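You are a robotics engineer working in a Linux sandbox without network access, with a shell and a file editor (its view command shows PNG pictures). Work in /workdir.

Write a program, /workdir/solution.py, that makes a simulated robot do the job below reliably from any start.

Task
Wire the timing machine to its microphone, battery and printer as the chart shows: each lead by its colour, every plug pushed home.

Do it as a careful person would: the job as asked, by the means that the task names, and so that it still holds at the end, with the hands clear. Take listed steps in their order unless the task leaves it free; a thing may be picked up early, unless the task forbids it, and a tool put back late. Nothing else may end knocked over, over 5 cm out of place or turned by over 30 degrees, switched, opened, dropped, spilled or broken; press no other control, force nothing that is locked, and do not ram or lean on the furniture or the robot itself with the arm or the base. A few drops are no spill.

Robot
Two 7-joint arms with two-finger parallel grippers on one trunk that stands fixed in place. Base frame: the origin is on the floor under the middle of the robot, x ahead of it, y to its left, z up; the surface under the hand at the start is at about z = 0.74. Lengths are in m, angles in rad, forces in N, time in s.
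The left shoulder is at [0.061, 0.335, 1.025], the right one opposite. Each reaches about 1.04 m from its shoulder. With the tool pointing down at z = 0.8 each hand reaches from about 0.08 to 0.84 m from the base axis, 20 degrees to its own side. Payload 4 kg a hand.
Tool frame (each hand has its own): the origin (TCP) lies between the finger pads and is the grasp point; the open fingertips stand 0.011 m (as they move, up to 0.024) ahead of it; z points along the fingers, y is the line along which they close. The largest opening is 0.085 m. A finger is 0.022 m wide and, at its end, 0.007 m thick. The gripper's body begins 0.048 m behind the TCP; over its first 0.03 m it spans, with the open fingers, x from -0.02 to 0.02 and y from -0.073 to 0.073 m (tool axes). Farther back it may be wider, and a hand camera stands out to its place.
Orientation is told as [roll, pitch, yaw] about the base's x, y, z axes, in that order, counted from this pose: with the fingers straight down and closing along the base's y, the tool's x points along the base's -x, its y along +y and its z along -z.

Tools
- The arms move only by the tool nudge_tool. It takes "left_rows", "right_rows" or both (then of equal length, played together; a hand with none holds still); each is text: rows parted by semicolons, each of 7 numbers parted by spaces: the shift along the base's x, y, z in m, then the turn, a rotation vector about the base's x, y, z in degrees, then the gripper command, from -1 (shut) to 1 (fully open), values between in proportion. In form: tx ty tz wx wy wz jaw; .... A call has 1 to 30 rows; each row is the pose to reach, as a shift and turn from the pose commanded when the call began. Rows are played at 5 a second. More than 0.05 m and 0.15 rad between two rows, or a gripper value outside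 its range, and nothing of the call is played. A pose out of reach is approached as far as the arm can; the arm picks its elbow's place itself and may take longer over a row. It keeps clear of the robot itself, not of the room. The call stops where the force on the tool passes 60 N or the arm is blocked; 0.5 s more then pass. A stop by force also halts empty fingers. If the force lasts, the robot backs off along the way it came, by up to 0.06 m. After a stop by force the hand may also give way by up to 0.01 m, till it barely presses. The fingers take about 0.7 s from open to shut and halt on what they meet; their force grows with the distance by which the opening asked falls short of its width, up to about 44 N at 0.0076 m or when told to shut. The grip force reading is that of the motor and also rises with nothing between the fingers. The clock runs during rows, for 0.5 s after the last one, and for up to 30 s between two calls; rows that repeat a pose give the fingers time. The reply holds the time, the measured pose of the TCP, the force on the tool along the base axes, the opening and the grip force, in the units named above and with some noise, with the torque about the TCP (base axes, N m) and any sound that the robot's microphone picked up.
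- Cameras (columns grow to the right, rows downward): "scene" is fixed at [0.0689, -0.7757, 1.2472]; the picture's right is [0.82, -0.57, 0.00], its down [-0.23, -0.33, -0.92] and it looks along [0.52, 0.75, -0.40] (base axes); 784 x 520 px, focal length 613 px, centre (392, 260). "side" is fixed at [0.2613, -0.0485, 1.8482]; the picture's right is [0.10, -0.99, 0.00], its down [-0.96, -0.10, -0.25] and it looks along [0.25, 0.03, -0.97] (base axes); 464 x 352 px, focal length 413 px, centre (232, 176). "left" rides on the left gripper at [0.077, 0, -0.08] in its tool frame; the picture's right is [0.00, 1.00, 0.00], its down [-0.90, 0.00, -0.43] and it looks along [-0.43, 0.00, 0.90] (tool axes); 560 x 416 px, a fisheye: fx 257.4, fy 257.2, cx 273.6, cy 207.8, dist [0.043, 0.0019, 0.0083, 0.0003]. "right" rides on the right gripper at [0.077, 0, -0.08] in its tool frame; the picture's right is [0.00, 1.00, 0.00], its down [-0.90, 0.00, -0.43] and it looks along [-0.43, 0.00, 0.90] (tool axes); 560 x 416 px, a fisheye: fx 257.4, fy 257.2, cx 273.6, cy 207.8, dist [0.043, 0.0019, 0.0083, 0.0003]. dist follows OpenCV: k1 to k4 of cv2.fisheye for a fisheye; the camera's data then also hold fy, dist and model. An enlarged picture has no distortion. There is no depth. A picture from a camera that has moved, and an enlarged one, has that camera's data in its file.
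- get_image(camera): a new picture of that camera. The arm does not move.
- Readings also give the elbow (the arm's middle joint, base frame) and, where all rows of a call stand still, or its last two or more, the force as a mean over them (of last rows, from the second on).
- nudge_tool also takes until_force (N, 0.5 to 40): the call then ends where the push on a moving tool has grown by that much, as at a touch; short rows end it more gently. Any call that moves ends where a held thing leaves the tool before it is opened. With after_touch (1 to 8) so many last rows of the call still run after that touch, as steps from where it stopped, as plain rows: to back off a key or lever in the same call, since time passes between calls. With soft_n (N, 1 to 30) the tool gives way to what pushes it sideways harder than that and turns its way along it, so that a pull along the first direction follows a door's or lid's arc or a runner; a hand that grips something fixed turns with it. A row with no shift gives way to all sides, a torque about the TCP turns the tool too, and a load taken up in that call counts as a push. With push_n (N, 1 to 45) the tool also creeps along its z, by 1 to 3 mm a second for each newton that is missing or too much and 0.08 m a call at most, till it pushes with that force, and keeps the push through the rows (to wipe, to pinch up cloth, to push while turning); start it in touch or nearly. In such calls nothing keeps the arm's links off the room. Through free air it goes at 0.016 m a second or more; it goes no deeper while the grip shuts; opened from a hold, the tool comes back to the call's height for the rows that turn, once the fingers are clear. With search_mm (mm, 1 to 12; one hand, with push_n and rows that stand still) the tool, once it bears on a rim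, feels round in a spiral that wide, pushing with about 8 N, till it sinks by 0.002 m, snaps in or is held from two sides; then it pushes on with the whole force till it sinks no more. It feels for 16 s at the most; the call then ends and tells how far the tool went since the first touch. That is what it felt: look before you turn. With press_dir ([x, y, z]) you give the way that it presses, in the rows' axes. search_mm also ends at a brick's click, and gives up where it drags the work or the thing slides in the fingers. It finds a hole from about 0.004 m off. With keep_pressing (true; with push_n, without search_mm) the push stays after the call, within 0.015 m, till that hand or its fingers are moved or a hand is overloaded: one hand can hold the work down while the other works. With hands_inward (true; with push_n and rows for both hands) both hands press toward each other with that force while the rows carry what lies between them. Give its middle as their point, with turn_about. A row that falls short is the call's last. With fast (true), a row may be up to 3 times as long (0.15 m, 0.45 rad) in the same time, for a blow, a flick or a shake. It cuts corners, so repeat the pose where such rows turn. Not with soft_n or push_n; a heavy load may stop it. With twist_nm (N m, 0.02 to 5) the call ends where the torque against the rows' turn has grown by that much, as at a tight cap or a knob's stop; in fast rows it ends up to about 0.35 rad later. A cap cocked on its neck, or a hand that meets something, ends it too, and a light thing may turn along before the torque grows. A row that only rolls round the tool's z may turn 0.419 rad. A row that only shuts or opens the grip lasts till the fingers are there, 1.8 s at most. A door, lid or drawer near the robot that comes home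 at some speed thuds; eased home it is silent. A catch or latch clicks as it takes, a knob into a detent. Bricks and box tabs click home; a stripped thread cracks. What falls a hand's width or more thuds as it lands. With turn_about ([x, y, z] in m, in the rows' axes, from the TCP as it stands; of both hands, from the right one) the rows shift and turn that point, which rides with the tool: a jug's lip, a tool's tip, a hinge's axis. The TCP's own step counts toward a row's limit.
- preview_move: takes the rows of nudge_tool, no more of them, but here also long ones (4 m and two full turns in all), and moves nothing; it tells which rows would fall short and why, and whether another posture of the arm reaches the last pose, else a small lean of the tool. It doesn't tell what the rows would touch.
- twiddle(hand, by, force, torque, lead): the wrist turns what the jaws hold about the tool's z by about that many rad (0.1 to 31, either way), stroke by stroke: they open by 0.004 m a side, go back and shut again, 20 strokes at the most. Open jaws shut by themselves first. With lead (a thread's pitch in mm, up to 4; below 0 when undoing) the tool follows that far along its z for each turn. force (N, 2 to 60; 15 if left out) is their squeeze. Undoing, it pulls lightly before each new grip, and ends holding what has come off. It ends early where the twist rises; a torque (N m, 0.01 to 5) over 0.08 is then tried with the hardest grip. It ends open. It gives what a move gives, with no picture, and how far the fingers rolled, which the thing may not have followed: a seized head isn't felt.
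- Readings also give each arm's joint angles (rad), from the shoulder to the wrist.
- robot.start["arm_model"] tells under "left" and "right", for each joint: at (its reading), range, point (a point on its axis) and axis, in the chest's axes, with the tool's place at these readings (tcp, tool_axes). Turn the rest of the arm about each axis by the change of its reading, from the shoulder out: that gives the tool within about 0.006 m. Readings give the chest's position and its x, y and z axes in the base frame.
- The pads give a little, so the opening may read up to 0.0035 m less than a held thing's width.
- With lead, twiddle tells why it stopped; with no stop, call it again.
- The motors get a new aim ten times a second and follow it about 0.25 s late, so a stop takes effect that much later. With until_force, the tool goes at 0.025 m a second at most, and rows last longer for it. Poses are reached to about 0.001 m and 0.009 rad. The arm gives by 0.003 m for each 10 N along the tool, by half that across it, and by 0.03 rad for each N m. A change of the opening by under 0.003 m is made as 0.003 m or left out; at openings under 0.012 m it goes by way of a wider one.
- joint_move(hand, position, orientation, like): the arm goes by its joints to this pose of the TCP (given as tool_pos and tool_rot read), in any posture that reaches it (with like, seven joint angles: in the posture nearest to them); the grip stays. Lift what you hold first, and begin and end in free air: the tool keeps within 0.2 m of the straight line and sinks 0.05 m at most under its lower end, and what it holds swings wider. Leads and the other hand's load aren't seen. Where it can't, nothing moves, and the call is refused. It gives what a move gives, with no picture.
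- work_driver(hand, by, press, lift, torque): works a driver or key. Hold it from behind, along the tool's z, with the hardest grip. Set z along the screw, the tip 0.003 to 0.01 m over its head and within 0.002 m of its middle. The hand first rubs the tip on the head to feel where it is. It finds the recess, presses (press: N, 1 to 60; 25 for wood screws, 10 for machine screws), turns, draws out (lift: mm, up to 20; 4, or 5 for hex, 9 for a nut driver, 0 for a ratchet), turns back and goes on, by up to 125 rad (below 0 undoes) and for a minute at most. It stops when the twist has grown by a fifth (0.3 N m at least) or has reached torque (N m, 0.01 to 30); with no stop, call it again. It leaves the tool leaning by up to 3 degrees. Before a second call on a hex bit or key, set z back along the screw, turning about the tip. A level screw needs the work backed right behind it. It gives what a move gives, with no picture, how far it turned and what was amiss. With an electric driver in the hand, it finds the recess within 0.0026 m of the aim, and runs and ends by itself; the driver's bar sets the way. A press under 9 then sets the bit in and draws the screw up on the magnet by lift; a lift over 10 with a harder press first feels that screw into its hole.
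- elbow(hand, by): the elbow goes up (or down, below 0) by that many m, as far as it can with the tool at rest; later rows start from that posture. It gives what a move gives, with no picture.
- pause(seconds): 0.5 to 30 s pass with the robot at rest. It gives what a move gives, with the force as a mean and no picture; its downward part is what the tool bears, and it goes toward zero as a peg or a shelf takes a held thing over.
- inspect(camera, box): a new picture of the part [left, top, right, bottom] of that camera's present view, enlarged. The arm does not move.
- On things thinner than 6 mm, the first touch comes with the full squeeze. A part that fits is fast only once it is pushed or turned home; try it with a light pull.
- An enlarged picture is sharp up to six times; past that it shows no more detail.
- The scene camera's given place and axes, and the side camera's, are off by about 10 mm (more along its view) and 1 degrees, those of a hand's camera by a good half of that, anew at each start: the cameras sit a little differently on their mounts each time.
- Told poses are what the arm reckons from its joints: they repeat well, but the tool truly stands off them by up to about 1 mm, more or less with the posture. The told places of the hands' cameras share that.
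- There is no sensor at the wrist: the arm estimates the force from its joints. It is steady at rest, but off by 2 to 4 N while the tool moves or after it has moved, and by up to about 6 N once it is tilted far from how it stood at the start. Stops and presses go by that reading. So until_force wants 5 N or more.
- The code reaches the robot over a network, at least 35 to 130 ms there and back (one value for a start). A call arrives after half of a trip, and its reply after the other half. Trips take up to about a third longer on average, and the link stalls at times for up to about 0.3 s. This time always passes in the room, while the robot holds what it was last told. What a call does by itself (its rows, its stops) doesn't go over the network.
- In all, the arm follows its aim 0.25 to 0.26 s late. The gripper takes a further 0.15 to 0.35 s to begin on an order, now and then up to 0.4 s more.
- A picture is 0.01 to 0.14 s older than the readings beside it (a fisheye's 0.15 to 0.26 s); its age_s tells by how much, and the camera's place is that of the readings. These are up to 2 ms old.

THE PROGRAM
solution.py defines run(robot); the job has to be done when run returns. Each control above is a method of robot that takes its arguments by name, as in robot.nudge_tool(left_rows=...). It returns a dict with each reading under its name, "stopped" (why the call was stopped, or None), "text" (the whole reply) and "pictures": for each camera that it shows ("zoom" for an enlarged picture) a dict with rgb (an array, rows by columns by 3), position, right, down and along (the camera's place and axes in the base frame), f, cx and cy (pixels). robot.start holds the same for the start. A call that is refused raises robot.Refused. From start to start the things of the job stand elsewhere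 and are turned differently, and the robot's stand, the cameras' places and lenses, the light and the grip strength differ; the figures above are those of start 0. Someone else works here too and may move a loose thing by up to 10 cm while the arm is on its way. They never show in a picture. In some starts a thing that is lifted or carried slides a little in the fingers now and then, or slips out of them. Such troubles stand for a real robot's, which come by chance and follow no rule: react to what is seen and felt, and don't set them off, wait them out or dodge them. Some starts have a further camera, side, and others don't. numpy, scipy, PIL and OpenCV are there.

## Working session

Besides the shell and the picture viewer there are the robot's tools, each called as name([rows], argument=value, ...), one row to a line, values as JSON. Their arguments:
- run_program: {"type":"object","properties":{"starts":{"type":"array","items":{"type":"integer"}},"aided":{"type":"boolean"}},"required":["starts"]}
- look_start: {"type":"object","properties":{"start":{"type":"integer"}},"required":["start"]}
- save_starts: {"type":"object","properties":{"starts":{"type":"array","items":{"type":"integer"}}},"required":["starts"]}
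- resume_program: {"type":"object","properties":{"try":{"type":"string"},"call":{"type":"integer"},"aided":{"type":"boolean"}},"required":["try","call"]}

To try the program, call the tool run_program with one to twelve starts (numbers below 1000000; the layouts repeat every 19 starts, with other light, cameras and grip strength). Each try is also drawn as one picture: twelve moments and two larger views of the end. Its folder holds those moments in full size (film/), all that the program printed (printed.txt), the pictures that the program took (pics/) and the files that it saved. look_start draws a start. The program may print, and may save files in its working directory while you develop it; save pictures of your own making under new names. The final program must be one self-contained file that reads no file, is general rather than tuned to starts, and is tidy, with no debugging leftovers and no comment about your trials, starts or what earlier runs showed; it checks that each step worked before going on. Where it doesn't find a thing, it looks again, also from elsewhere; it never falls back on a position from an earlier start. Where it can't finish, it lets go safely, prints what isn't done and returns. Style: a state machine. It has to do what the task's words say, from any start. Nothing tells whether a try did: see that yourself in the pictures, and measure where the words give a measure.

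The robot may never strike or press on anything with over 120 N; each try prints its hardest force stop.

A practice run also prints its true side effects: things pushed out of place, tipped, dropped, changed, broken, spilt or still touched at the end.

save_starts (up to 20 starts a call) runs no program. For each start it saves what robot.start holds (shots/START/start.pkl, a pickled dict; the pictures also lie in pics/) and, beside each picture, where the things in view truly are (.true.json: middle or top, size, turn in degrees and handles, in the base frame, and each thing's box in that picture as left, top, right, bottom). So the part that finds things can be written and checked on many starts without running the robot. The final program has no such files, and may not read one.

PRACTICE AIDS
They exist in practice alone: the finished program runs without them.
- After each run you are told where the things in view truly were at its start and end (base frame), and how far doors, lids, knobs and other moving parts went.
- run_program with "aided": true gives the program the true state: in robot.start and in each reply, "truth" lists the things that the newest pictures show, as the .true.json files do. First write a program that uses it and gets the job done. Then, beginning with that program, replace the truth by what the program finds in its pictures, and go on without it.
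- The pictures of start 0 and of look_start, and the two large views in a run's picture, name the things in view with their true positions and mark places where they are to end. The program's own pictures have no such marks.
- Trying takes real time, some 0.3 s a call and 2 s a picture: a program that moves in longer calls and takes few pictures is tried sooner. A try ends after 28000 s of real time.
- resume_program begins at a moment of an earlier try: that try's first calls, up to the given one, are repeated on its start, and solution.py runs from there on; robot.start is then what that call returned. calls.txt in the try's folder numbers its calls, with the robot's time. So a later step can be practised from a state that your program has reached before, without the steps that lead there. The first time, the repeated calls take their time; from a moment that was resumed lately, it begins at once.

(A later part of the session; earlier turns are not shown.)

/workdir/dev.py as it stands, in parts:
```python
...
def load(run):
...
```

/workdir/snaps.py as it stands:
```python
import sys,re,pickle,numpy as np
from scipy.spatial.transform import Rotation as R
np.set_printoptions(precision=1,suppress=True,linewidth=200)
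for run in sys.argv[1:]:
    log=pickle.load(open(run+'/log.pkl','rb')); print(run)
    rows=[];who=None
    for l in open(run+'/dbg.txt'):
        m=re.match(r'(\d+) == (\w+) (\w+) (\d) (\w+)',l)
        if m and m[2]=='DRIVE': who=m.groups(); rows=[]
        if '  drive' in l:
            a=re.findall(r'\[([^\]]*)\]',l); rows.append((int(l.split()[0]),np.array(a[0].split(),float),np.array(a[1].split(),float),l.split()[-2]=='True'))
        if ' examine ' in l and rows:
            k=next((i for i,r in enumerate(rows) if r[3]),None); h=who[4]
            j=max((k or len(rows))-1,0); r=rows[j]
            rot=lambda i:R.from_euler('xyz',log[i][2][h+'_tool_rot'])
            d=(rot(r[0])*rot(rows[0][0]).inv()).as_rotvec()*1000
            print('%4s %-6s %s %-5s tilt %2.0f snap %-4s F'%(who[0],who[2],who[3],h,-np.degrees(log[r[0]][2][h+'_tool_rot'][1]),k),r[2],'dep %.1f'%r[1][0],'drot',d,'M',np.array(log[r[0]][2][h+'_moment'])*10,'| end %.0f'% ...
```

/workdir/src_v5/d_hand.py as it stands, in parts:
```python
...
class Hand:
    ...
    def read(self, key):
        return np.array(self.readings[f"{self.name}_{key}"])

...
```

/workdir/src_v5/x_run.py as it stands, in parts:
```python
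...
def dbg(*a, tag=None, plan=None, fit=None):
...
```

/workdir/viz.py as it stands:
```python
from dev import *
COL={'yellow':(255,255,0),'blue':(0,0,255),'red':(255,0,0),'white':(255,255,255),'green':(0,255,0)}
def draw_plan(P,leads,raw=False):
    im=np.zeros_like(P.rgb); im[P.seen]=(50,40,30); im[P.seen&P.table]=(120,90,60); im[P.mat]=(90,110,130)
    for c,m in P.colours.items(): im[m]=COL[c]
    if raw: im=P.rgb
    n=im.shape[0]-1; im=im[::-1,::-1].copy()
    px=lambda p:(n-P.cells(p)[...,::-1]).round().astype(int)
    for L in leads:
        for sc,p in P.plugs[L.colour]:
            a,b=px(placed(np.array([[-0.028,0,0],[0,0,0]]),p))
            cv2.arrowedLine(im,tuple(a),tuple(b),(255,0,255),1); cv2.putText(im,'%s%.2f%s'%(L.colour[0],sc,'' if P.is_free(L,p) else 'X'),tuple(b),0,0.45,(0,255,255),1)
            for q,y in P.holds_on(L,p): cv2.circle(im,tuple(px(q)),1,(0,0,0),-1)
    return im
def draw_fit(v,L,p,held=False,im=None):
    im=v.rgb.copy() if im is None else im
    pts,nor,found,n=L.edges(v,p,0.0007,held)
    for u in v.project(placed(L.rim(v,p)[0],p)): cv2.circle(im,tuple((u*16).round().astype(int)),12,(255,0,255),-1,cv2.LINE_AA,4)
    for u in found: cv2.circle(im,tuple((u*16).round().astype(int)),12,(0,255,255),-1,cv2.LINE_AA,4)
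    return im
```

```bash
cd /workdir && python3 snaps.py runs/020_start{40,23,24,25,27,30,31,32,35,28,36} | cut -c1-400
```

```text
runs/020_start40
 103 green  0 right tilt 22 snap 2    F [10.2  0.9 -2.4] dep -4.6 drot [14.2 -8.3 -3.1] M [0.2 2.2 2.6] | end 23 ex 0.453
 152 green  1 left  tilt 21 snap 2    F [ 7.8 -0.8 -0.3] dep -3.9 drot [-4.9  3.4 -8.2] M [-0.4 -1.3 -0.3] | end 24 ex 0.667
 203 blue   1 right tilt 20 snap 4    F [10.5  2.4  0.1] dep -2.2 drot [2.8 3.  8. ] M [3.4 2.7 2.2] | end 21 ex 0.856
 255 white  0 left  tilt 20 snap 3    F [20.4 -1.1 -3.7] dep -4.4 drot [ 1.9  3.  -8.3] M [-1.6 -1.2 -0.4] | end 28 ex 0.372
 308 white  1 left  tilt 20 snap 2    F [10.9 -1.4 -2.9] dep -4.3 drot [-3.7  0.9  2.7] M [ 1.1 -0.3 -0.8] | end 21 ex 0.373
 357 red    0 right tilt 21 snap 4    F [19.3  3.6 -1.6] dep -5.6 drot [-0.9 -5.   1.6] M [2.9 3.  2. ] | end 27 ex 0.688
 411 red    1 right tilt 20 snap 2    F [11.3  3.1 -2.1] dep -5.1 drot [ 0.5 -5.1 -3.7] M [ 1.7 -0.1  0.6] | end 26 ex 0.417
 479 blue   0 left  tilt 15 snap 4    F [10.6  1.  -2. ] dep -0.4 drot [ 1.8 -2.1  7.5] M [-2.3  2.2 -1.2] | end 27 ex 0.372
 564 yellow 0 left  tilt 16 snap 7    F [15.9 -1.9 -2.2] dep -3.9 drot [ 2.3 -9.2 -1.2] M [-3.4  0.9 -0.9] | end 22 ex 0.435
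 618 yellow 1 right tilt 21 snap 9    F [18.2 -1.8  2.4] dep -3.9 drot [  1.9 -10.  -13.3] M [4.3 3.3 3.3] | end 26 ex 0.923
runs/020_start23
 105 red    1 right tilt 27 snap 3    F [17.   2.  -0.5] dep -4.8 drot [ 6.2  5.  11.2] M [-2.1  7.  -2.4] | end 25 ex 0.442
 154 red    0 right tilt 21 snap 3    F [14.3  2.9 -2.3] dep -4.2 drot [ 2.8 -7.  -3.9] M [-0.5  5.3 -0.9] | end 23 ex 0.948
 215 white  1 left  tilt 28 snap 3    F [16.4 -3.2 -4.1] dep -5.1 drot [-1.8 -0.2  2.1] M [-2.2 -0.5 -0.7] | end 25 ex -0.551
 269 white  0 right tilt 20 snap 2    F [11.6  2.4 -2. ] dep -4.9 drot [-3.8 -4.   2.7] M [-1.5  6.2 -1.8] | end 25 ex 0.428
 320 green  1 left  tilt 28 snap 4    F [18.4 -3.5 -0.5] dep -5.0 drot [ 2.5  1.3 -0.6] M [-4.6 -1.1 -1.8] | end 26 ex 0.82
 374 green  0 left  tilt 21 snap 4    F [18.3 -2.3 -3.5] dep -3.6 drot [-8.3  9.1 -1.2] M [-2.1  2.2  1.2] | end 28 ex 0.639
 445 yellow 1 right tilt 35 snap 8    F [14.2  1.3 -1. ] dep -2.9 drot [-2.4  3.   3.3] M [-1.   6.8 -0.8] | end 23 ex 1.171
 505 yellow 0 right tilt 34 snap 8    F [13.9  0.2 -0.5] dep -3.9 drot [ 6.8 -5.9 -1.9] M [-2.   8.5  0.3] | end 23 ex 0.682
 564 blue   1 right tilt 20 snap 4    F [12.3  1.1 -1.5] dep -1.1 drot [-5.6  2.1 -1.1] M [-2.4  3.9 -1.3] | end 22 ex 0.19
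 618 blue   0 right tilt 23 snap 6    F [24.   6.8 -2.1] dep -2.5 drot [-9.4  6.7  7. ] M [-2.   8.  -3.6] | end 26 ex 0.152
runs/020_start24
 105 white  0 right tilt 27 snap 2    F [8.8 1.1 1.6] dep -1.8 drot [7.4 3.4 9.6] M [-1.4 -5.7 -0.5] | end 24 ex 0.128
 155 white  1 left  tilt 27 snap 2    F [11.1 -3.2 -1.9] dep -4.7 drot [ 0.4 -5.   3. ] M [4.4 1.4 2.8] | end 22 ex -0.184
 207 green  0 right tilt 21 snap 3    F [16.2  1.9 -1. ] dep -4.3 drot [ 1.9 -0.1  2.7] M [-0.7  0.2 -0.8] | end 27 ex 0.453
 258 green  1 right tilt 21 snap 2    F [13.9  1.5 -3.1] dep -4.3 drot [-6.8  3.5 -1.5] M [-1.  -6.4  1. ] | end 22 ex 0.083
 307 red    1 left  tilt 21 snap 2    F [13.4 -2.2 -2.8] dep -4.9 drot [-6.5  2.2 -1.5] M [ 5.2 -2.9  2.8] | end 23 ex 0.622
 356 red    0 right tilt 27 snap 4    F [20.2  3.1 -1.3] dep -4.3 drot [-9.8  0.8  5. ] M [-1.8 -0.2 -1.2] | end 25 ex 0.075
 416 blue   1 right tilt 34 snap 5    F [16.8  2.5 -2.6] dep -2.5 drot [-3.   4.2 -6.2] M [-0.5 -0.1  0.8] | end 24 ex 0.686
 472 blue   0 left  tilt 27 snap 3    F [ 9.3 -0.  -2. ] dep -2.7 drot [-9.8  0.6  4. ] M [ 4.5 -1.3  2.8] | end 22 ex 0.258
 521 yellow 0 left  tilt 28 snap 7    F [19.   0.3 -0.6] dep -3.9 drot [-6.9 -3.4 24.3] M [ 0.2  1.2 -1.3] | end 27 ex 0.807
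 576 yellow 1 left  tilt 22 snap 6    F [14.9 -0.6 -1. ] dep -5.1 drot [ 4.5 -1.4 -0.1] M [3.6 1.1 2.6] | end 31 ex 0.825
runs/020_start25
 108 white  1 right tilt 19 snap 2    F [11.5  1.  -1.9] dep -4.5 drot [-5.6 -3.1 -9. ] M [-3.2 -2.6 -2. ] | end 29 ex 0.269
 177 green  1 right tilt 21 snap 3    F [14.7 -0.1 -3.5] dep -3.5 drot [-3.8  1.9 -1.5] M [-5.1 -0.8 -2. ] | end 28 ex 0.715
 227 green  0 left  tilt 16 snap 3    F [13.7 -3.7 -2.9] dep -3.7 drot [-2.5  3.3 -4.8] M [ 0.2 -1.6 -0.7] | end 25 ex 0.837
 280 yellow 1 right tilt 28 snap 7    F [16.4 -0.5  1.6] dep -6.0 drot [ 3.8 -4.6  4.3] M [-6.  -1.  -3.3] | end 24 ex 1.31
 333 yellow 0 right tilt 28 snap 7    F [13.   0.7  0.5] dep -4.9 drot [ 1.  -2.  -2.5] M [-3.7  0.1 -2.4] | end 23 ex 0.778
 388 red    0 left  tilt 21 snap 2    F [ 8.4 -1.2 -1.4] dep -2.9 drot [-0.6  2.1 -4.4] M [3.6 0.7 1.4] | end 23 ex 1.057
 435 red    1 left  tilt 21 snap 3    F [15.6 -2.1 -1.6] dep -4.1 drot [-0.4  5.1  4.6] M [ 0.8 -1.5  1.2] | end 25 ex 0.393
 506 white  0 left  tilt 19 snap 2    F [11.9 -2.1 -2.2] dep -4.5 drot [ 4.4 -2.7 -0.4] M [0.7 1.9 1. ] | end 23 ex 0.364
 553 blue   1 left  tilt 19 snap 3    F [10.  -0.9 -2.9] dep -2.5 drot [-3.3  3.5 -3.3] M [1.8 0.4 1. ] | end 23 ex 0.841
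 623 blue   0 right tilt 26 snap 4    F [12.7  0.5 -1.2] dep -3.0 drot [ 0.6  9.  11.4] M [-4.7 -0.4 -3.1] | end 22 ex 0.316
runs/020_start27
 105 yellow 0 right tilt 29 snap 8    F [18.3 -1.2  1.2] dep -2.7 drot [ -0.1 -25.2   4.1] M [-6.3  3.  -3.1] | end 27 ex 0.34
 167 yellow 1 right tilt 21 snap 6    F [10.3  0.1  1.2] dep -4.4 drot [-1.7  3.1  3.3] M [-3.7  0.7 -2. ] | end 22 ex 1.219
 236 blue   1 right tilt 20 snap 4    F [15.6  1.6 -0.6] dep -3.1 drot [-3.9 -1.8  4.7] M [-5.3  1.8 -0.7] | end 24 ex 1.093
 286 red    0 right tilt 21 snap 2    F [11.2  2.3 -2.5] dep -5.2 drot [0.1 3.  2. ] M [-4.2  1.8 -1. ] | end 21 ex -0.58
 336 red    1 left  tilt 21 snap 5    F [21.1 -2.9 -1.6] dep -3.7 drot [-1.9  3.  -5.7] M [1.7 4.6 3. ] | end 26 ex -0.009
 393 white  0 right tilt 20 snap 2    F [10.7 -0.1 -1.3] dep -1.9 drot [ 1.5 -7.1  3.7] M [-4.2  0.7 -2. ] | end 25 ex 0.277
 447 white  1 left  tilt 35 snap 3    F [15.7 -3.2 -1.7] dep -6.0 drot [ 4.4 -7.4  5.4] M [5.4 4.6 6.8] | end 25 ex -0.131
 501 blue   0 right tilt 26 snap 5    F [19.4  4.4 -1.9] dep -2.1 drot [-3.5  6.6  3.7] M [-4.3  2.5 -2.9] | end 29 ex 0.44
 555 green  0 left  tilt 21 snap 5    F [20.  -1.9 -0.7] dep -3.7 drot [-6.5  0.1 -8.5] M [5.  5.3 3.9] | end 26 ex 0.088
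 615 green  1 left  tilt 33 snap 3    F [14.  -1.9 -1.6] dep -4.6 drot [-7.4 -1.6 -6.9] M [ 4.3 -0.5  5.9] | end 21 ex 0.768
 673 red    1 left  tilt 19 snap None F [26.4 -2.1  0.4] dep 3.3 drot [ 5.3 20.9 -2.3] M [3.2 6.1 1.3] | end 26 ex 0.395
runs/020_start30
 125 yellow 1 right tilt 28 snap 9    F [16.6 -0.7 -0.1] dep -2.7 drot [  8.8  -9.9 -13.8] M [-0.4  3.6  0.4] | end 26 ex 0.691
 185 yellow 0 right tilt 24 snap 10   F [16.8 -2.  -1.8] dep -1.8 drot [12.4 13.   5.8] M [-1.1  5.1  2.4] | end 25 ex 0.585
 250 blue   0 left  tilt 26 snap 4    F [17.3  0.6 -2.9] dep -2.0 drot [-5.2  3.4  0.4] M [1.1 5.6 0.4] | end 24 ex 0.326
 300 blue   1 right tilt 25 snap 5    F [15.2  3.2 -2. ] dep -1.6 drot [-1.4  4.1 -2.9] M [-0.3  2.2 -1.8] | end 24 ex 0.422
 353 white  1 left  tilt 20 snap 3    F [16.1 -3.1 -2.7] dep -4.7 drot [-6.  -3.4  5. ] M [3.9 5.  2.3] | end 26 ex -0.253
 404 white  0 right tilt 19 snap 3    F [17.3  2.9 -1.9] dep -5.2 drot [-4.2  5.4  0.3] M [-1.4  0.9 -1.9] | end 23 ex 0.264
 460 red    1 left  tilt 34 snap 3    F [16.2 -2.4 -1.2] dep -4.2 drot [-2.4  3.  -6.7] M [2.7 3.8 3.2] | end 25 ex 0.358
 509 green  1 left  tilt 28 snap 3    F [15.7 -3.3 -1.6] dep -5.1 drot [ -1.8   0.2 -11.9] M [2.4 4.3 2.1] | end 22 ex 0.698
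 588 green  0 left  tilt 20 snap 2    F [ 8.4 -2.1 -2.5] dep -3.6 drot [ 2.   5.  -1.3] M [3.7 4.3 1.2] | end 23 ex 0.554
 811 red    0 right tilt 21 snap 2    F [ 9.6  2.4 -0.3] dep -4.2 drot [2.1 3.9 1.7] M [-2.3 -0.4 -1.5] | end 24 ex 0.9
runs/020_start31
 107 blue   0 right tilt 33 snap 4    F [12.4  2.8 -2.1] dep -4.2 drot [-0.8  0.   7.5] M [-1.3 -1.   2.8] | end 23 ex 0.267
 181 yellow 0 left  tilt 21 snap 7    F [16.5  0.  -0.7] dep -3.1 drot [ 0.9  3.  -3.6] M [-0.9  5.5  0.8] | end 28 ex 0.536
 233 green  0 left  tilt 21 snap 2    F [ 9.6 -2.8  0.7] dep -4.4 drot [ 0.1 -8.  -2. ] M [-0.5  2.6  1.9] | end 25 ex 0.235
 287 green  1 left  tilt 29 snap None F [26.4  0.9  1.9] dep 3.4 drot [ -3.3 -11.8 -20.4] M [0.6 7.  1.9] | end 26 ex -4.718
 334 green  1 left  tilt 28 snap 5    F [20.4 -1.8 -1.8] dep -4.0 drot [-0.8  3.  -4.5] M [2.1 3.  2.6] | end 27 ex 0.306
 388 yellow 1 right tilt 15 snap 8    F [18.4  3.3 -1.1] dep -3.7 drot [-4.7 -2.3  9.7] M [-1.6  6.  -0.3] | end 28 ex 0.635
 444 red    1 left  tilt 21 snap 2    F [ 8.  -2.   0.6] dep -4.5 drot [-3.6 -6.1 -3.4] M [-2.4  0.7  1.5] | end 24 ex 0.164
 515 blue   1 right tilt 26 snap 3    F [ 8.5  2.3 -0.8] dep -3.2 drot [ 6.1  3.3 -3.9] M [ 0.2 -0.7  2. ] | end 24 ex 0.112
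 623 white  1 left  tilt 20 snap 2    F [10.5 -1.8 -0.8] dep -5.2 drot [-2.9 -0.9  6. ] M [0.3 0.8 2.7] | end 22 ex -0.002
 788 white  0 right tilt 20 snap 2    F [ 9.7  1.6 -0.9] dep -2.4 drot [-1.2  4.9  2.7] M [-0.4 -0.3  1.2] | end 24 ex 0.105
1028 red    0 right tilt 21 snap 3    F [16.   3.2 -2. ] dep -4.7 drot [2.5 7.1 8.1] M [-2.2  1.5  0.1] | end 25 ex 0.752
runs/020_start32
 107 red    0 right tilt 21 snap 2    F [12.9  2.6 -3.6] dep -4.8 drot [8.3 1.4 1.3] M [-0.5 -0.1 -2.7] | end 24 ex 1.044
 156 red    1 left  tilt 28 snap 4    F [22.8 -3.7 -2.5] dep -4.4 drot [-1.4  2.3 -3.9] M [1.2 1.6 2.3] | end 32 ex 0.298
 215 yellow 0 left  tilt 28 snap 6    F [16.4 -1.4 -3.6] dep -6.4 drot [-7.1 -3.   5.3] M [0.4 2.9 0.8] | end 28 ex 0.434
 268 blue   0 left  tilt 33 snap 4    F [15.7 -0.8 -1. ] dep -2.2 drot [0. 5. 4.] M [ 0.3 -1.1  1.4] | end 30 ex 0.428
 339 blue   1 right tilt 26 snap 4    F [17.4  4.8 -3.3] dep -2.8 drot [-4.4  4.3  4.2] M [-1.3  0.7 -3.5] | end 25 ex 0.775
 396 white  1 left  tilt 27 snap 4    F [12.9 -2.9 -1.7] dep -2.4 drot [ -6.3  -0.8 -10.1] M [1.7 4.5 1.7] | end 24 ex -0.249
 448 white  0 right tilt 19 snap 2    F [9.2 2.4 0.6] dep -2.9 drot [-0.9  4.9 -5. ] M [-1.7  0.8 -0.7] | end 22 ex 0.03
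 497 green  1 left  tilt 35 snap 4    F [14.9 -2.8 -0.1] dep -3.5 drot [-7.5 -2.8 -3.1] M [ 0.9 -0.3  2.6] | end 24 ex 0.59
 551 yellow 1 left  tilt 36 snap 7    F [17.4  0.7  1.1] dep -3.6 drot [  0.2 -10.1   3.8] M [0.  2.5 0.8] | end 25 ex 0.635
 624 green  0 left  tilt 20 snap 2    F [ 7.4 -1.8 -0.8] dep -1.9 drot [-1.8  0.3 -0.7] M [ 1.  -3.2  0.7] | end 26 ex 0.887
runs/020_start35
 103 yellow 1 right tilt 35 snap 7    F [15.2  0.4  0.5] dep -6.8 drot [ 6.4 -5.3  4.5] M [-0.8  2.4  0. ] | end 23 ex 0.655
 160 yellow 0 right tilt 34 snap 8    F [18.5 -0.4  0.4] dep -3.4 drot [ 10.3 -13.1   8.1] M [-3.9  2.3 -3. ] | end 31 ex 0.616
 223 green  0 left  tilt 21 snap 2    F [ 9.5 -2.9 -1.7] dep -4.5 drot [ 4.7 -2.  -5.2] M [ 1.9 -0.5  1.1] | end 23 ex 0.522
 276 green  1 left  tilt 35 snap 4    F [19.  -3.5 -3.7] dep -7.0 drot [ 0.5  9.3 -1.7] M [2.4 1.9 2.8] | end 29 ex 1.12
 329 red    0 right tilt 28 snap 2    F [11.9  2.6 -0.8] dep -4.7 drot [ 9.4 -5.5 -4.8] M [-2.9 -2.9 -2.6] | end 26 ex -0.087
 381 red    1 left  tilt 35 snap 3    F [17.1 -3.9 -2.4] dep -5.4 drot [ -5.8   1.  -11. ] M [1.2 3.3 0.1] | end 26 ex 0.366
 432 blue   1 right tilt 21 snap 4    F [11.4  2.3 -0.8] dep -2.4 drot [-7.5  0.4 -1.8] M [ 0.7  0.1 -0.6] | end 23 ex 0.775
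 486 blue   0 right tilt 34 snap 3    F [10.7  1.6 -1. ] dep -3.1 drot [-7.  -6.7  2.5] M [-6.3 -2.9 -4.1] | end 22 ex 0.129
 557 white  0 right tilt 26 snap 2    F [10.6  2.2 -1.9] dep -4.6 drot [1.3 6.9 0.4] M [-2.2  1.7 -1. ] | end 22 ex 0.181
 608 white  1 left  tilt 34 snap 2    F [ 9.3 -1.7 -0.9] dep -1.8 drot [ 0.8 -0.3 -8.4] M [ 2.4 -0.2  1.1] | end 26 ex -0.32
runs/020_start28
 128 blue   0 right tilt 33 snap 4    F [16.8  3.2 -1.8] dep -1.9 drot [-7.5  2.2  0.6] M [-2.6  1.8 -3.2] | end 29 ex -0.096
 187 white  0 left  tilt 19 snap 3    F [19.9 -3.9 -3.3] dep -4.2 drot [-7.3 11.8 -3. ] M [1.8 2.7 1.5] | end 31 ex 0.6
 239 white  1 left  tilt 34 snap 2    F [10.1 -2.4 -1.6] dep -1.7 drot [-1.3 -2.7 -3. ] M [0.5 0.5 0.5] | end 27 ex 0.169
 290 yellow 0 right tilt 34 snap 9    F [16.3 -4.5  1.6] dep 0.6 drot [  9.4 -11.2 -17.5] M [-1.7  3.6  0.5] | end 31 ex -0.958
 335 yellow 0 right tilt 33 snap None F [40.4  4.9 -6. ] dep 4.2 drot [-3.2 -2.3 -4.2] M [-6.9  2.6 -0.8] | end 40 ex 0.275
 397 yellow 1 left  tilt 35 snap 7    F [14.8 -1.9 -0.8] dep -2.9 drot [ 0.  0. -2.] M [1.8 1.9 1.9] | end 26 ex 0.873
 448 red    0 left  tilt 21 snap 2    F [ 8.5 -1.5 -0.6] dep -2.2 drot [-3.4  3.4  5.5] M [ 0.1 -2.1  0.6] | end 23 ex 0.963
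 500 red    1 left  tilt 28 snap 3    F [16.8 -4.  -1.2] dep -4.6 drot [-4.4 -5.  -6.4] M [2.1 0.2 2.4] | end 25 ex 0.097
 551 blue   1 right tilt 20 snap 3    F [ 8.4  2.6 -1.6] dep -2.7 drot [-0.1 -1.  -1. ] M [-4.4  0.8 -1.2] | end 24 ex 0.205
 603 green  0 left  tilt 35 snap 5    F [18.8 -5.1 -2.7] dep -5.6 drot [-1.6  3.  -6.1] M [ 0.7  1.2 -0.1] | end 24 ex 0.519
 657 green  1 right tilt 35 snap 3    F [16.3  3.  -3. ] dep -4.8 drot [ 8.  -0.6 -3.9] M [-4.4  1.4 -3.7] | end 24 ex 0.779
runs/020_start36
 125 yellow 1 right tilt 28 snap 7    F [15.6 -0.8  0.8] dep -5.3 drot [ 1.8 -0.1  7.9] M [-2.  -1.6 -0.6] | end 23 ex 0.661
 183 yellow 0 right tilt 27 snap 8    F [14.6  2.  -0.8] dep -5.1 drot [-2.  -0.4  1.1] M [-1.9  0.3  1. ] | end 22 ex 0.383
 242 blue   1 right tilt 19 snap 5    F [18.3  4.4 -3.1] dep -3.0 drot [ 1.6 -5.1  4.7] M [-3.6  0.3 -2.1] | end 27 ex 0.512
 297 white  1 left  tilt 20 snap 2    F [ 8.2 -1.3 -0.3] dep -2.2 drot [ -7.   -6.6 -11.3] M [-1.6  0.3 -1.6] | end 27 ex -0.237
 348 white  0 right tilt 19 snap 2    F [13.5  0.8 -1.2] dep -5.3 drot [-4.7  0.2 -3.6] M [-1.7 -1.  -0.6] | end 28 ex 0.119
 400 green  0 left  tilt 21 snap 2    F [ 9.6 -1.6 -4.1] dep -5.5 drot [-5.2  6.6 -6.8] M [-2.2  0.3 -2.1] | end 22 ex 0.299
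 457 green  1 left  tilt 28 snap 4    F [19.1 -2.1 -2.2] dep -5.9 drot [-2.5  2.2 -2.4] M [0.9 6.1 1.3] | end 26 ex 0.83
 513 red    0 right tilt 22 snap 2    F [ 9.6  1.7 -2. ] dep -5.2 drot [-1.8  2.1 -5.8] M [-2.4  2.2 -1. ] | end 26 ex 0.816
 585 blue   0 right tilt 33 snap 5    F [13.8  1.4 -0.4] dep 0.2 drot [ 5.8 -1.   0.8] M [-1.8  2.  -1.5] | end 22 ex 0.446
 640 red    1 right tilt 21 snap 3    F [14.6 -0.  -1.1] dep -2.5 drot [-6.9  4.5 -4.6] M [-2.3  0.6 -0.5] | end 29 ex 0.418
```

```bash
cd /workdir && cat plans.py; grep -n "survey" runs/020_start30/dbg.txt | cut -c1-330 | grep -o "^[0-9]*:[0-9]* survey [a-z]*\|('red', [^)]*)" | tr '\n' ' ' | fold -w 3000; echo; echo; grep -n "survey" runs/020_start31/dbg.txt | grep -o "^[0-9]*:[0-9]* survey [a-z]*\|('red', [^)]*)" | tr '\n' ' ' | fold -w 3000
```

```text
import sys
from viz import *
run=sys.argv[1]; idx=[int(a) for a in sys.argv[2:]]
V={v.i:v for v in load(run)}; N=pickle.load(open(run+'/notes.pkl','rb'))
ims=[]
for i in idx:
    im=V[i].rgb.copy(); cv2.putText(im,f'{i} {V[i].tag}',(5,20),0,0.6,(255,0,0),2); ims.append(im)
    for f in N['fits']:
        if f[0]=='plan' and f[1]==i:
            m=cv2.imdecode(f[2],1); ims.append(cv2.resize(m,(560,560),interpolation=cv2.INTER_NEAREST))
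sheet(ims,4 if len(ims)>2 else 2,'v/a.png')
41:86 survey left 42:88 survey left ('red', [0.499, 0.02, -0.314], 0.98, True) ('red', [0.524, 0.1, -0.314], 0.97, True) 43:90 survey left ('red', [0.498, 0.02, -0.314], 0.96, True) ('red', [0.522, 0.1, -0.314], 0.95, True) 44:94 survey right ('red', [0.498, 0.02, -0.314], 0.96, True) ('red', [0.522, 0.1, -0.314], 0.95, True) 45:96 survey right ('red', [0.498, 0.02, -0.314], 0.96, True) ('red', [0.522, 0.1, -0.314], 0.95, True) 50:100 survey right ('red', [0.498, 0.02, -0.314], 0.96, True) ('red', [0.522, 0.1, -0.314], 0.95, True) 97:160 survey right ('red', [0.498, 0.02, -0.314], 0.96, True) ('red', [0.522, 0.1, -0.314], 0.95, True) 145:222 survey left ('red', [0.499, 0.019, -0.314], 0.98, True) ('red', [0.523, 0.1, -0.314], 0.98, True) 183:275 survey right ('red', [0.496, 0.021, -0.314], 0.98, True) ('red', [0.522, 0.103, -0.314], 0.96, True) 223:328 survey left ('red', [0.522, 0.103, -0.314], 0.96, True) ('red', [0.496, 0.017, -0.733], 0.93, True) 261:379 survey right ('red', [0.494, 0.018, -0.733], 0.94, True) 297:429 survey left ('red', [0.498, 0.014, -0.733], 0.85, np.False_) ('red', [0.547, 0.099, -0.942], 0.82, np.False_) 298:431 survey left ('red', [0.497, 0.015, -0.733], 0.87, True) ('red', [0.547, 0.099, -0.942], 0.82, np.False_) 303:435 survey left ('red', [0.497, 0.015, -0.733], 0.86, True) ('red', [0.546, 0.099, -0.942], 0.84, np.False_) 341:484 survey left ('red', [0.546, 0.099, -0.942], 0.84, np.False_) 379:537 survey left ('red', [0.546, 0.099, -0.942], 0.84, np.False_) 384:542 survey right ('red', [0.546, 0.099, -0.942], 0.84, np.False_) 393:559 survey left ('red', [0.546, 0.099, -0.942], 0.84, np.False_) 398:563 survey left ('red', [0.546, 0.099, -0.942], 0.84, np.False_) 435:610 survey left 438:612 survey left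 439:614 survey left 440:618 survey right 441:622 survey left 442:624 survey left 443:626 survey left 444:630 survey right 445:634 survey left 446:636 survey left 447:640 survey right 448:644 survey left ('red', [0.55, 0.102, -0.942], 0.83, np.False_) 452:646 survey left ('red', [0.55, 0.102, -0.942], 0.84, np.False_) 457:649 survey left ('red', [0.549, 0.102, -0.972], 0.84, np.False_) 464:658 survey left ('red', [0.55, 0.11, -0.942], 0.84, np.False_) 475:674 survey left ('red', [0.549, 0.117, -0.838], 0.83, np.False_) 479:676 survey left ('red', [0.548, 0.116, -0.838], 0.85, np.False_) 488:686 survey left ('red', [0.549, 0.128, -0.628], 0.83, True) 499:702 survey left ('red', [0.546, 0.134, -0.628], 0.84, np.False_) 503:704 survey left ('red', [0.546, 0.136, -0.524], 0.81, np.False_) 514:720 survey left ('red', [0.544, 0.147, -0.524], 0.62, np.False_) 518:722 survey left ('red', [0.544, 0.147, -0.524], 0.62, np.False_) 529:737 survey left 530:739 survey left 531:743 survey right 532:747 survey left ('red', [0.546, 0.168, 0.0], 0.81, np.False_) 536:749 survey left ('red', [0.546, 0.168, 0.0], 0.81, np.False_) 541:752 survey left ('red', [0.544, 0.165, -0.193], 0.81, np.False_) 550:769 survey right ('red', [0.461, 0.207, 0
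.942], 0.92, True) 561:786 survey right ('red', [0.464, 0.21, 0.838], 0.93, True) 

31:70 survey left 32:72 survey left ('red', [0.531, 0.069, -0.419], 0.96, True) ('red', [0.5, -0.009, -0.419], 0.96, True) 33:76 survey right ('red', [0.531, 0.069, -0.419], 0.96, True) ('red', [0.498, -0.01, -0.419], 0.94, True) 34:78 survey right ('red', [0.531, 0.069, -0.419], 0.96, True) ('red', [0.498, -0.01, -0.419], 0.94, True) 39:82 survey right ('red', [0.529, 0.068, -0.419], 0.97, True) ('red', [0.498, -0.01, -0.419], 0.94, True) 80:137 survey left ('red', [0.529, 0.068, -0.419], 0.97, True) ('red', [0.498, -0.01, -0.419], 0.94, True) 91:155 survey left ('red', [0.529, 0.068, -0.419], 0.97, True) ('red', [0.498, -0.01, -0.419], 0.94, True) 133:208 survey left ('red', [0.529, 0.068, -0.419], 0.97, True) ('red', [0.498, -0.01, -0.419], 0.94, True) 172:262 survey left ('red', [0.529, 0.068, -0.419], 0.97, True) ('red', [0.498, -0.01, -0.419], 0.94, True) 241:363 survey right ('red', [0.529, 0.068, -0.419], 0.97, True) ('red', [0.498, -0.01, -0.419], 0.94, True) 284:419 survey left ('red', [0.53, 0.068, -0.524], 0.95, True) ('red', [0.498, -0.009, -0.419], 0.94, True) 323:472 survey right ('red', [0.531, 0.069, -0.209], 0.98, True) 334:490 survey right ('red', [0.514, 0.104, 0.628], 0.96, True) 373:544 survey right 376:548 survey left 377:552 survey right 378:554 survey right 379:558 survey left 380:560 survey left 381:564 survey right 382:566 survey right 383:570 survey left 384:572 survey left 385:576 survey right 386:578 survey right 387:582 survey left 388:584 survey left 389:588 survey right 390:590 survey right 391:592 survey right 396:598 survey left 432:649 survey left 433:653 survey right 434:655 survey right 435:659 survey left 436:661 survey left 437:665 survey right 438:667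 survey right 439:671 survey left 440:673 survey left 441:677 survey right 442:679 survey right 443:683 survey left 444:685 survey left 445:689 survey right 446:691 survey right 447:693 survey right 452:697 survey right 461:715 survey left 462:719 survey right 463:721 survey right 464:725 survey left 465:727 survey left 466:731 survey right 467:733 survey right 468:737 survey left 469:739 survey left 470:743 survey right 471:745 survey right 472:749 survey left 473:751 survey left 474:755 survey right 475:757 survey right 476:759 survey right 481:763 survey right 516:810 survey left 517:814 survey right 518:816 survey right 519:820 survey left 520:822 survey left 521:826 survey right 522:828 survey right 523:832 survey left 524:834 survey left 525:838 survey right 526:840 survey right 527:844 survey left 528:846 survey left 529:850 survey right 530:852 survey right 531:854 survey right 534:858 survey left 535:862 survey right 536:864 survey right 537:868 survey left 538:870 survey left 539:874 survey right 540:876 survey right 541:880 survey left 542:882 survey left 543:886 survey right 544:888 survey right 545:892 survey left 546:894 survey left 547:898 survey right 548:900 survey right 549:902 survey right 552:906 survey left 553:910 survey right 554:912 sur
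vey right 555:916 survey left 556:918 survey left 557:922 survey right 558:924 survey right 559:928 survey left 560:930 survey left 561:934 survey right 562:936 survey right 563:940 survey left 564:942 survey left 565:946 survey right 566:948 survey right 567:950 survey right 570:952 survey right 576:963 survey left ('red', [0.563, 0.165, 0.628], 0.82, True) 580:965 survey left ('red', [0.563, 0.165, 0.628], 0.82, True) 585:968 survey left ('red', [0.564, 0.165, 0.628], 0.81, True) 594:985 survey right ('red', [0.477, 0.14, 1.047], 0.9, np.False_) 605:1003 survey right ('red', [0.485, 0.092, 0.419], 0.95, True) 
```

```bash
cd /workdir && python3 plans.py runs/020_start30 328 379 429 646 && cp v/a.png v/b.png && python3 plans.py runs/020_start31 472 490 965 985
```

```text
(no output)
```

View /workdir/v/b.png

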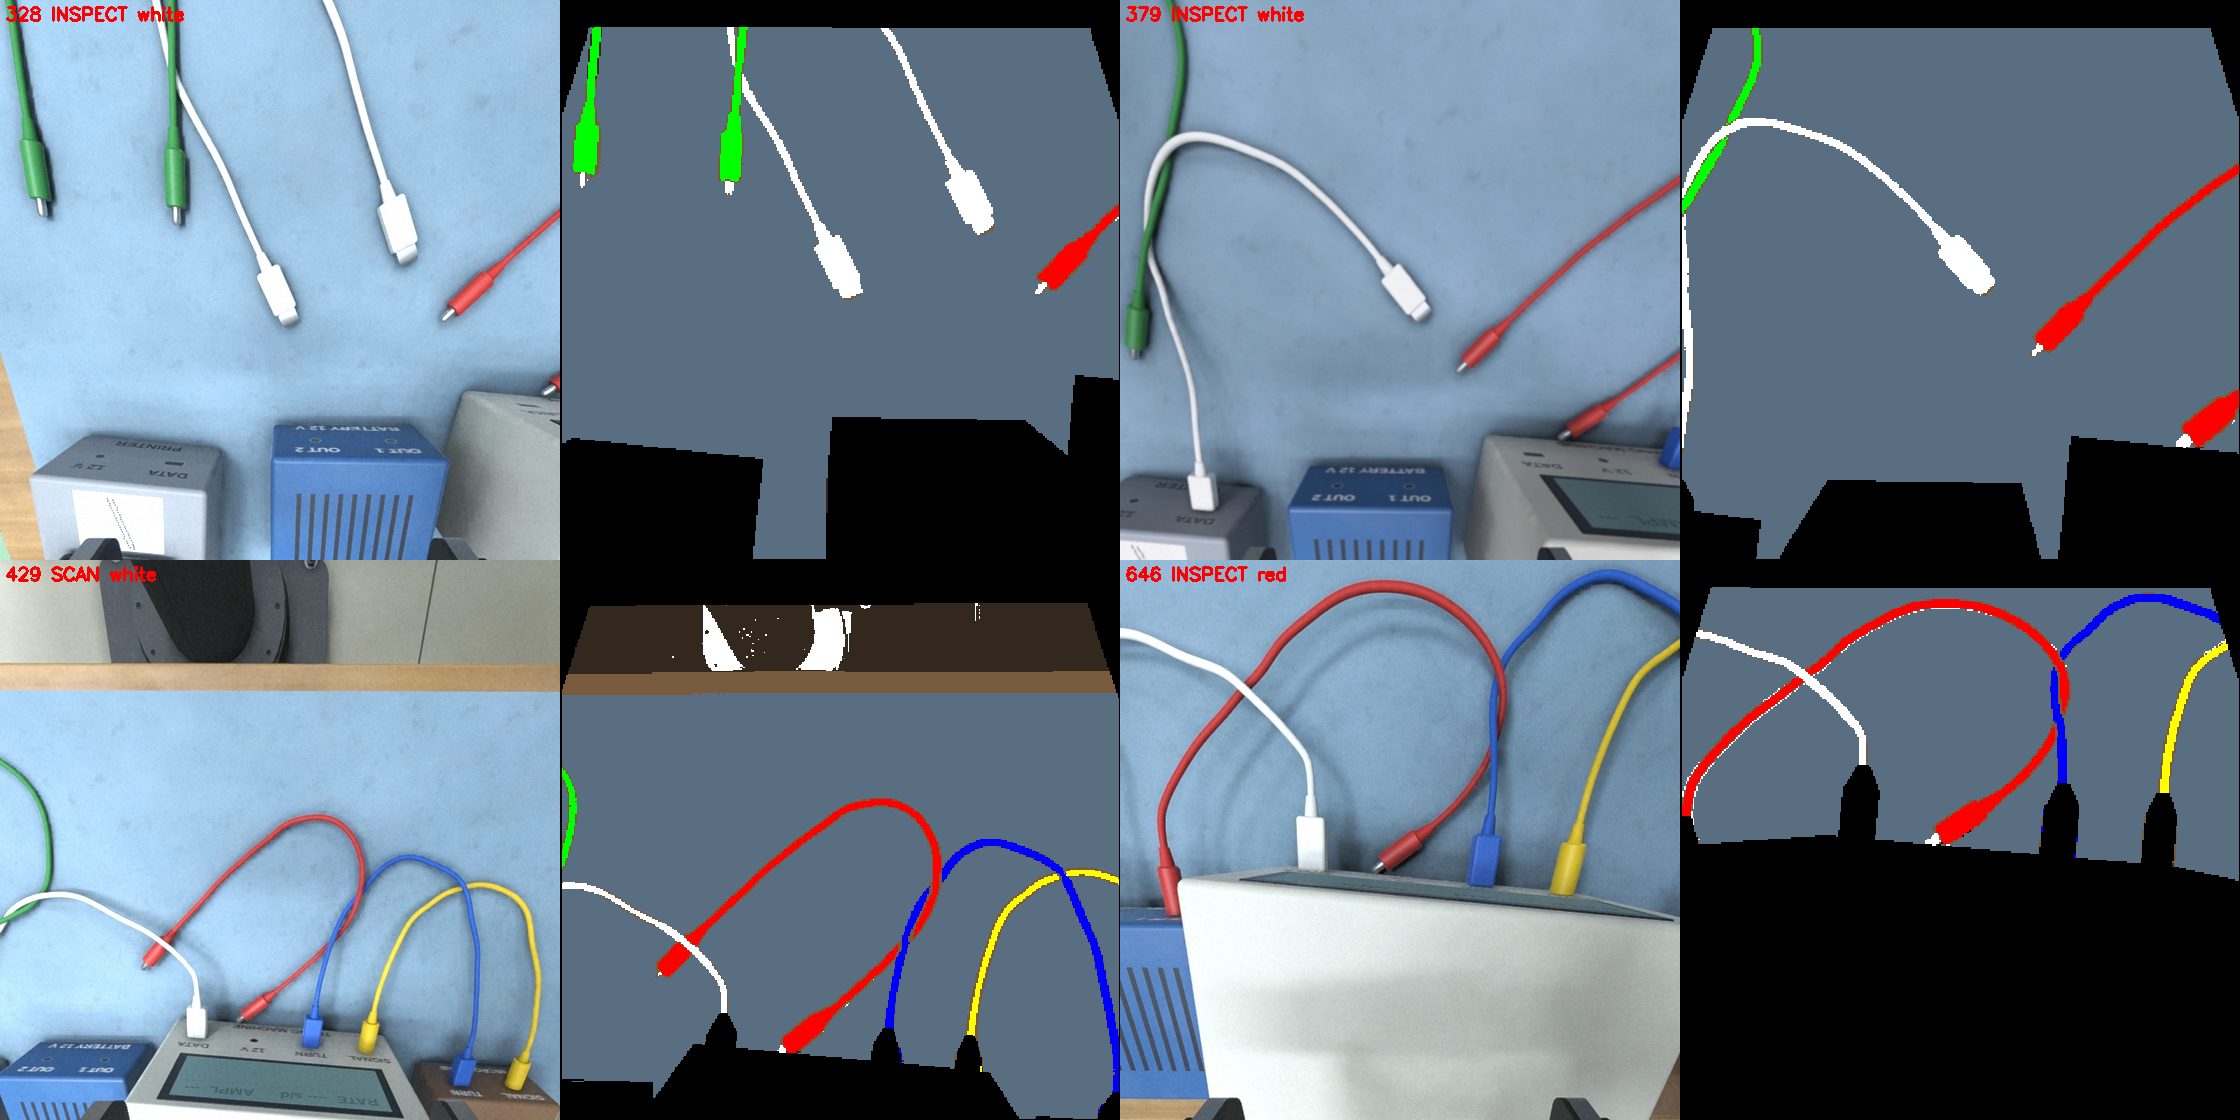

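View /workdir/v/a.png

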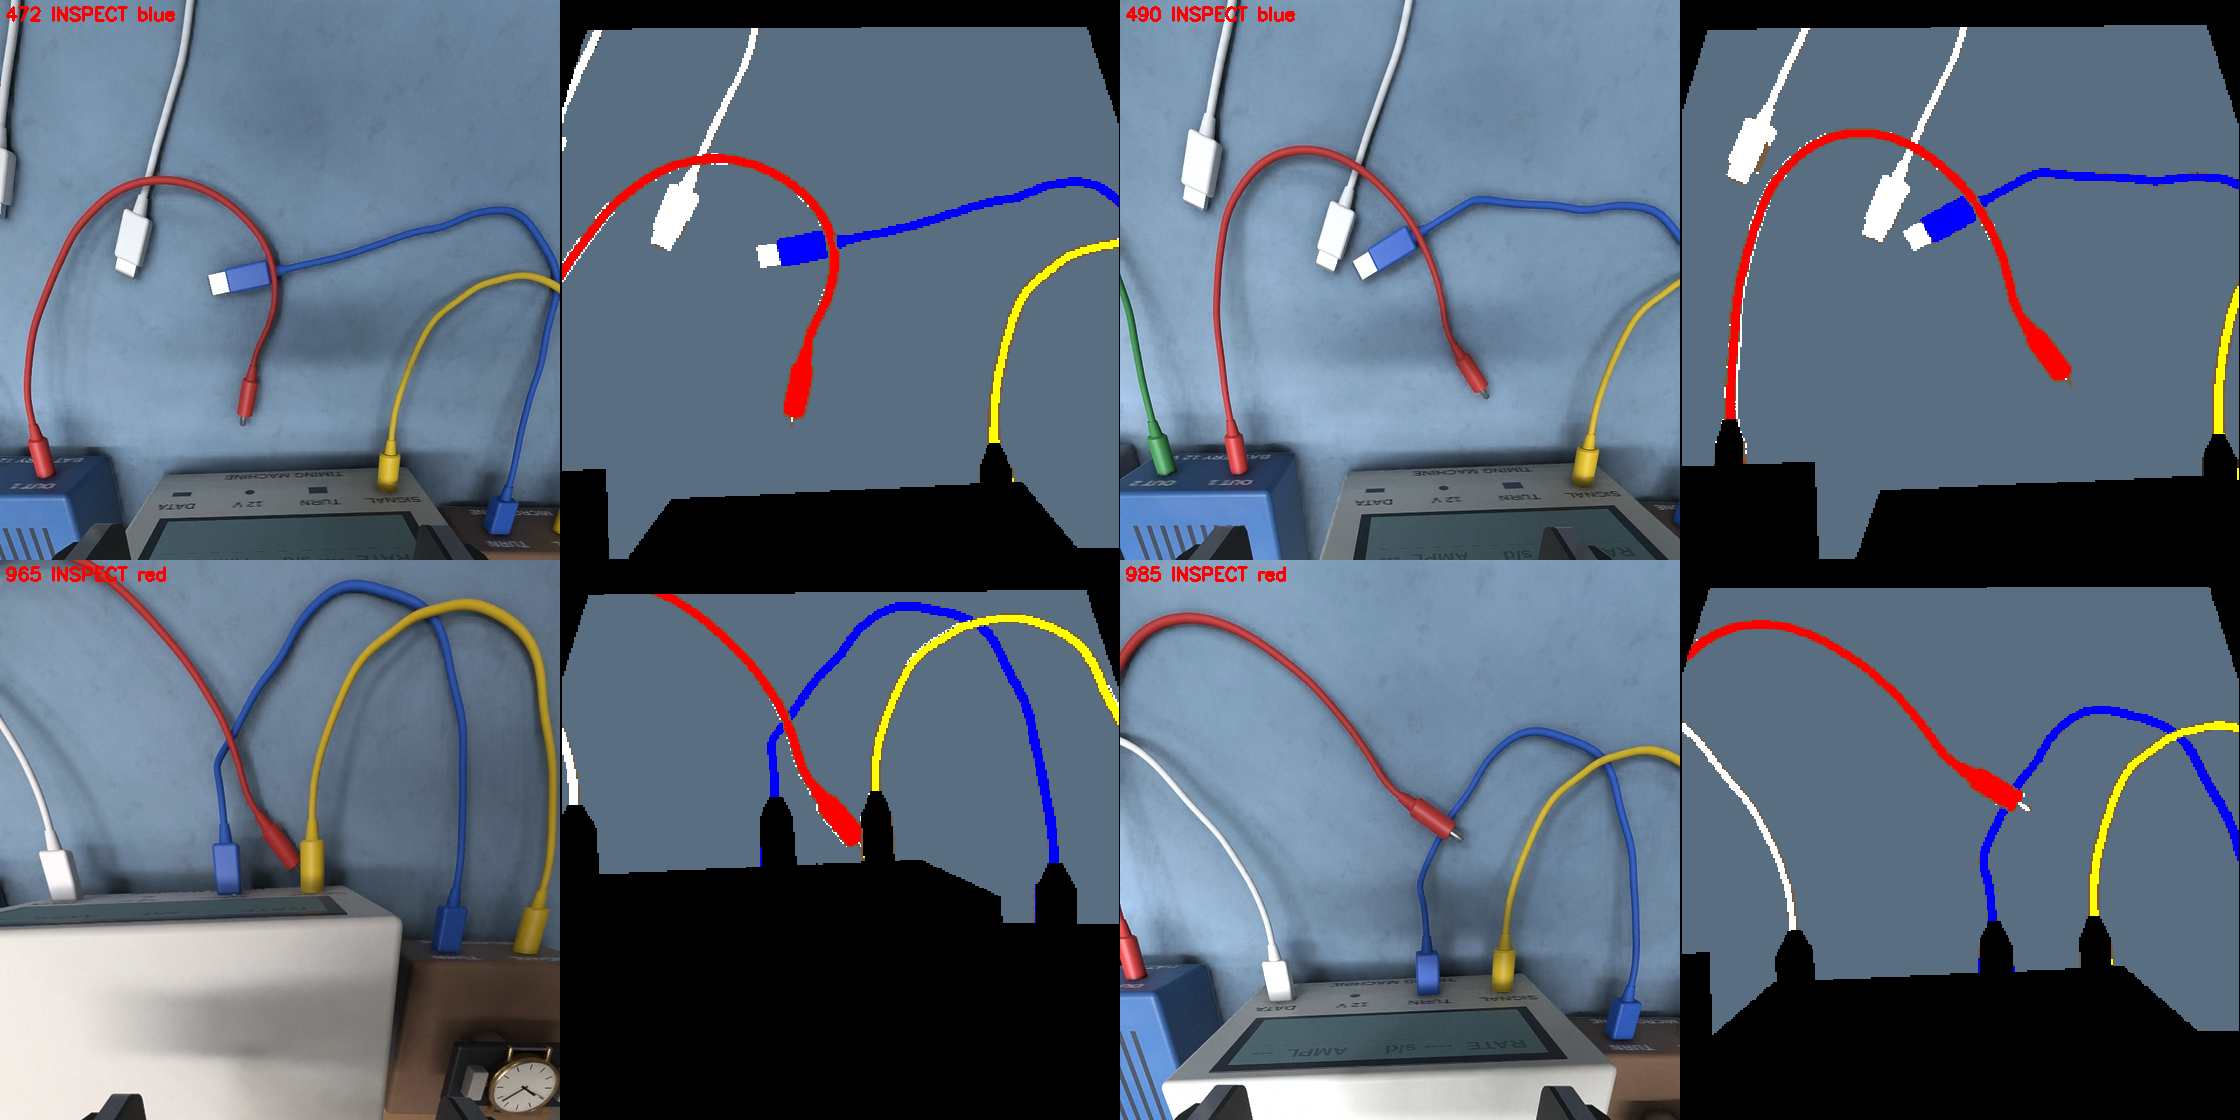

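```bash
cd /workdir && cat > t51.py <<'E'
import sys,pickle,numpy as np
for run,a,b in (('runs/020_start31',540,960),('runs/020_start30',600,750)):
    N=pickle.load(open(run+'/notes.pkl','rb'))
    print(run,[(f[1],[(round(s,2),p[[0,1,3]].round(2).tolist()) for s,p in f[4]['red']]) for f in N['fits'] if f[0]=='plan' and a<f[1]<b and f[4]['red']][:22])
# all detections by score, to see what a threshold would let in
import glob,re
for run in sorted(glob.glob('runs/0[12][09]_start*')):
    try: N=pickle.load(open(run+'/notes.pkl','rb'))
    except: continue
    txt=open(run+'/dbg.txt').read(); L={int(m[1]):m[2] for m in re.finditer(r'\n(\d+) survey (.*)',txt)}
    out=[]
    for f in N.get('fits',[]):
        if f[0]!='plan': continue
        known=[(m[1],np.array(eval(m[2]))) for m in re.finditer(r"\('(\w+)', (\[[^\]]*\])",L.get(f[1],''))]
        for c,ps in f[4].items():
            for s,p in ps:
                if s>0.72 and not any(k==c and np.hypot(*(q[:2]-p[:2]))<0.02 for k,q in known): out.append('%d%s%.2f'%(f[1],c[0],s))
    print(run[5:],' '.join(out))
E
python3 t51.py | cut -c1-1500
```

```text
runs/020_start31 [(544, [(0.73, [0.57, 0.16, 0.63])]), (548, [(0.73, [0.57, 0.16, 0.63])]), (558, [(0.69, [0.57, 0.15, 0.73])]), (578, [(0.73, [0.57, 0.16, 0.52])]), (582, [(0.73, [0.57, 0.15, 0.63])]), (649, [(0.73, [0.57, 0.16, 0.63])]), (659, [(0.69, [0.56, 0.15, 0.73])]), (679, [(0.73, [0.57, 0.16, 0.52])]), (683, [(0.74, [0.57, 0.15, 0.63])]), (715, [(0.73, [0.57, 0.16, 0.63])]), (725, [(0.71, [0.57, 0.15, 0.73])]), (745, [(0.73, [0.57, 0.16, 0.52])]), (749, [(0.72, [0.57, 0.15, 0.63])]), (763, [(0.68, [0.57, 0.16, 0.52])]), (810, [(0.74, [0.57, 0.16, 0.63])]), (820, [(0.69, [0.56, 0.15, 0.73])]), (840, [(0.74, [0.57, 0.16, 0.52])]), (844, [(0.72, [0.57, 0.16, 0.63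])]), (858, [(0.74, [0.57, 0.16, 0.63])]), (868, [(0.71, [0.57, 0.15, 0.73])]), (888, [(0.73, [0.57, 0.16, 0.52])]), (892, [(0.73, [0.57, 0.16, 0.63])])]
runs/020_start30 [(610, [(0.83, [0.55, 0.1, -0.94])]), (612, [(0.82, [0.55, 0.1, -0.94])]), (614, [(0.71, [0.55, 0.1, -0.94])]), (644, [(0.83, [0.55, 0.1, -0.94])]), (646, [(0.84, [0.55, 0.1, -0.94])]), (649, [(0.83, [0.55, 0.1, -1.05])]), (658, [(0.84, [0.55, 0.11, -0.94])]), (674, [(0.83, [0.55, 0.12, -0.84])]), (676, [(0.85, [0.55, 0.12, -0.84])]), (686, [(0.83, [0.55, 0.13, -0.63])]), (702, [(0.84, [0.55, 0.13, -0.63])]), (704, [(0.81, [0.55, 0.14, -0.52])]), (720, [(0.62, [0.54, 0.15, -0.52])]), (747, [(0.81, [0.55, 0.17, 0.0])])]
010_start0 409w0.92 904w0.84
010_start1 70b0.78 72w0.86 550r0.75 913w0.78 931w0.76
010_start3 521r0.92
010_start6 70b0.75 309b0.80
019_start20 70b0.78 72w0.86
019_start21 
019_start26 
019_start29 
019_start33 89b0.76
019_start37 
020_start23 
020_start24 
020_start25 70b0.76
020_start27 
020_start28 
020_start30 94w0.84 610r0.83 612r0.82
020_start31 76w0.75 544r0.73 548r0.73 552w0.72 578r0.73 582r0.73 649r0.73 679r0.73 683r0.74 715r0.73 745r0.73 749r0.72 810r0.74 840r0.74 858r0.74 888r0.73 892r0.73 906r0.73 936r0.73 940r0.73
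020_start32 
020_start34 
020_start35 
020_start36 
020_start40 68b0.79
```

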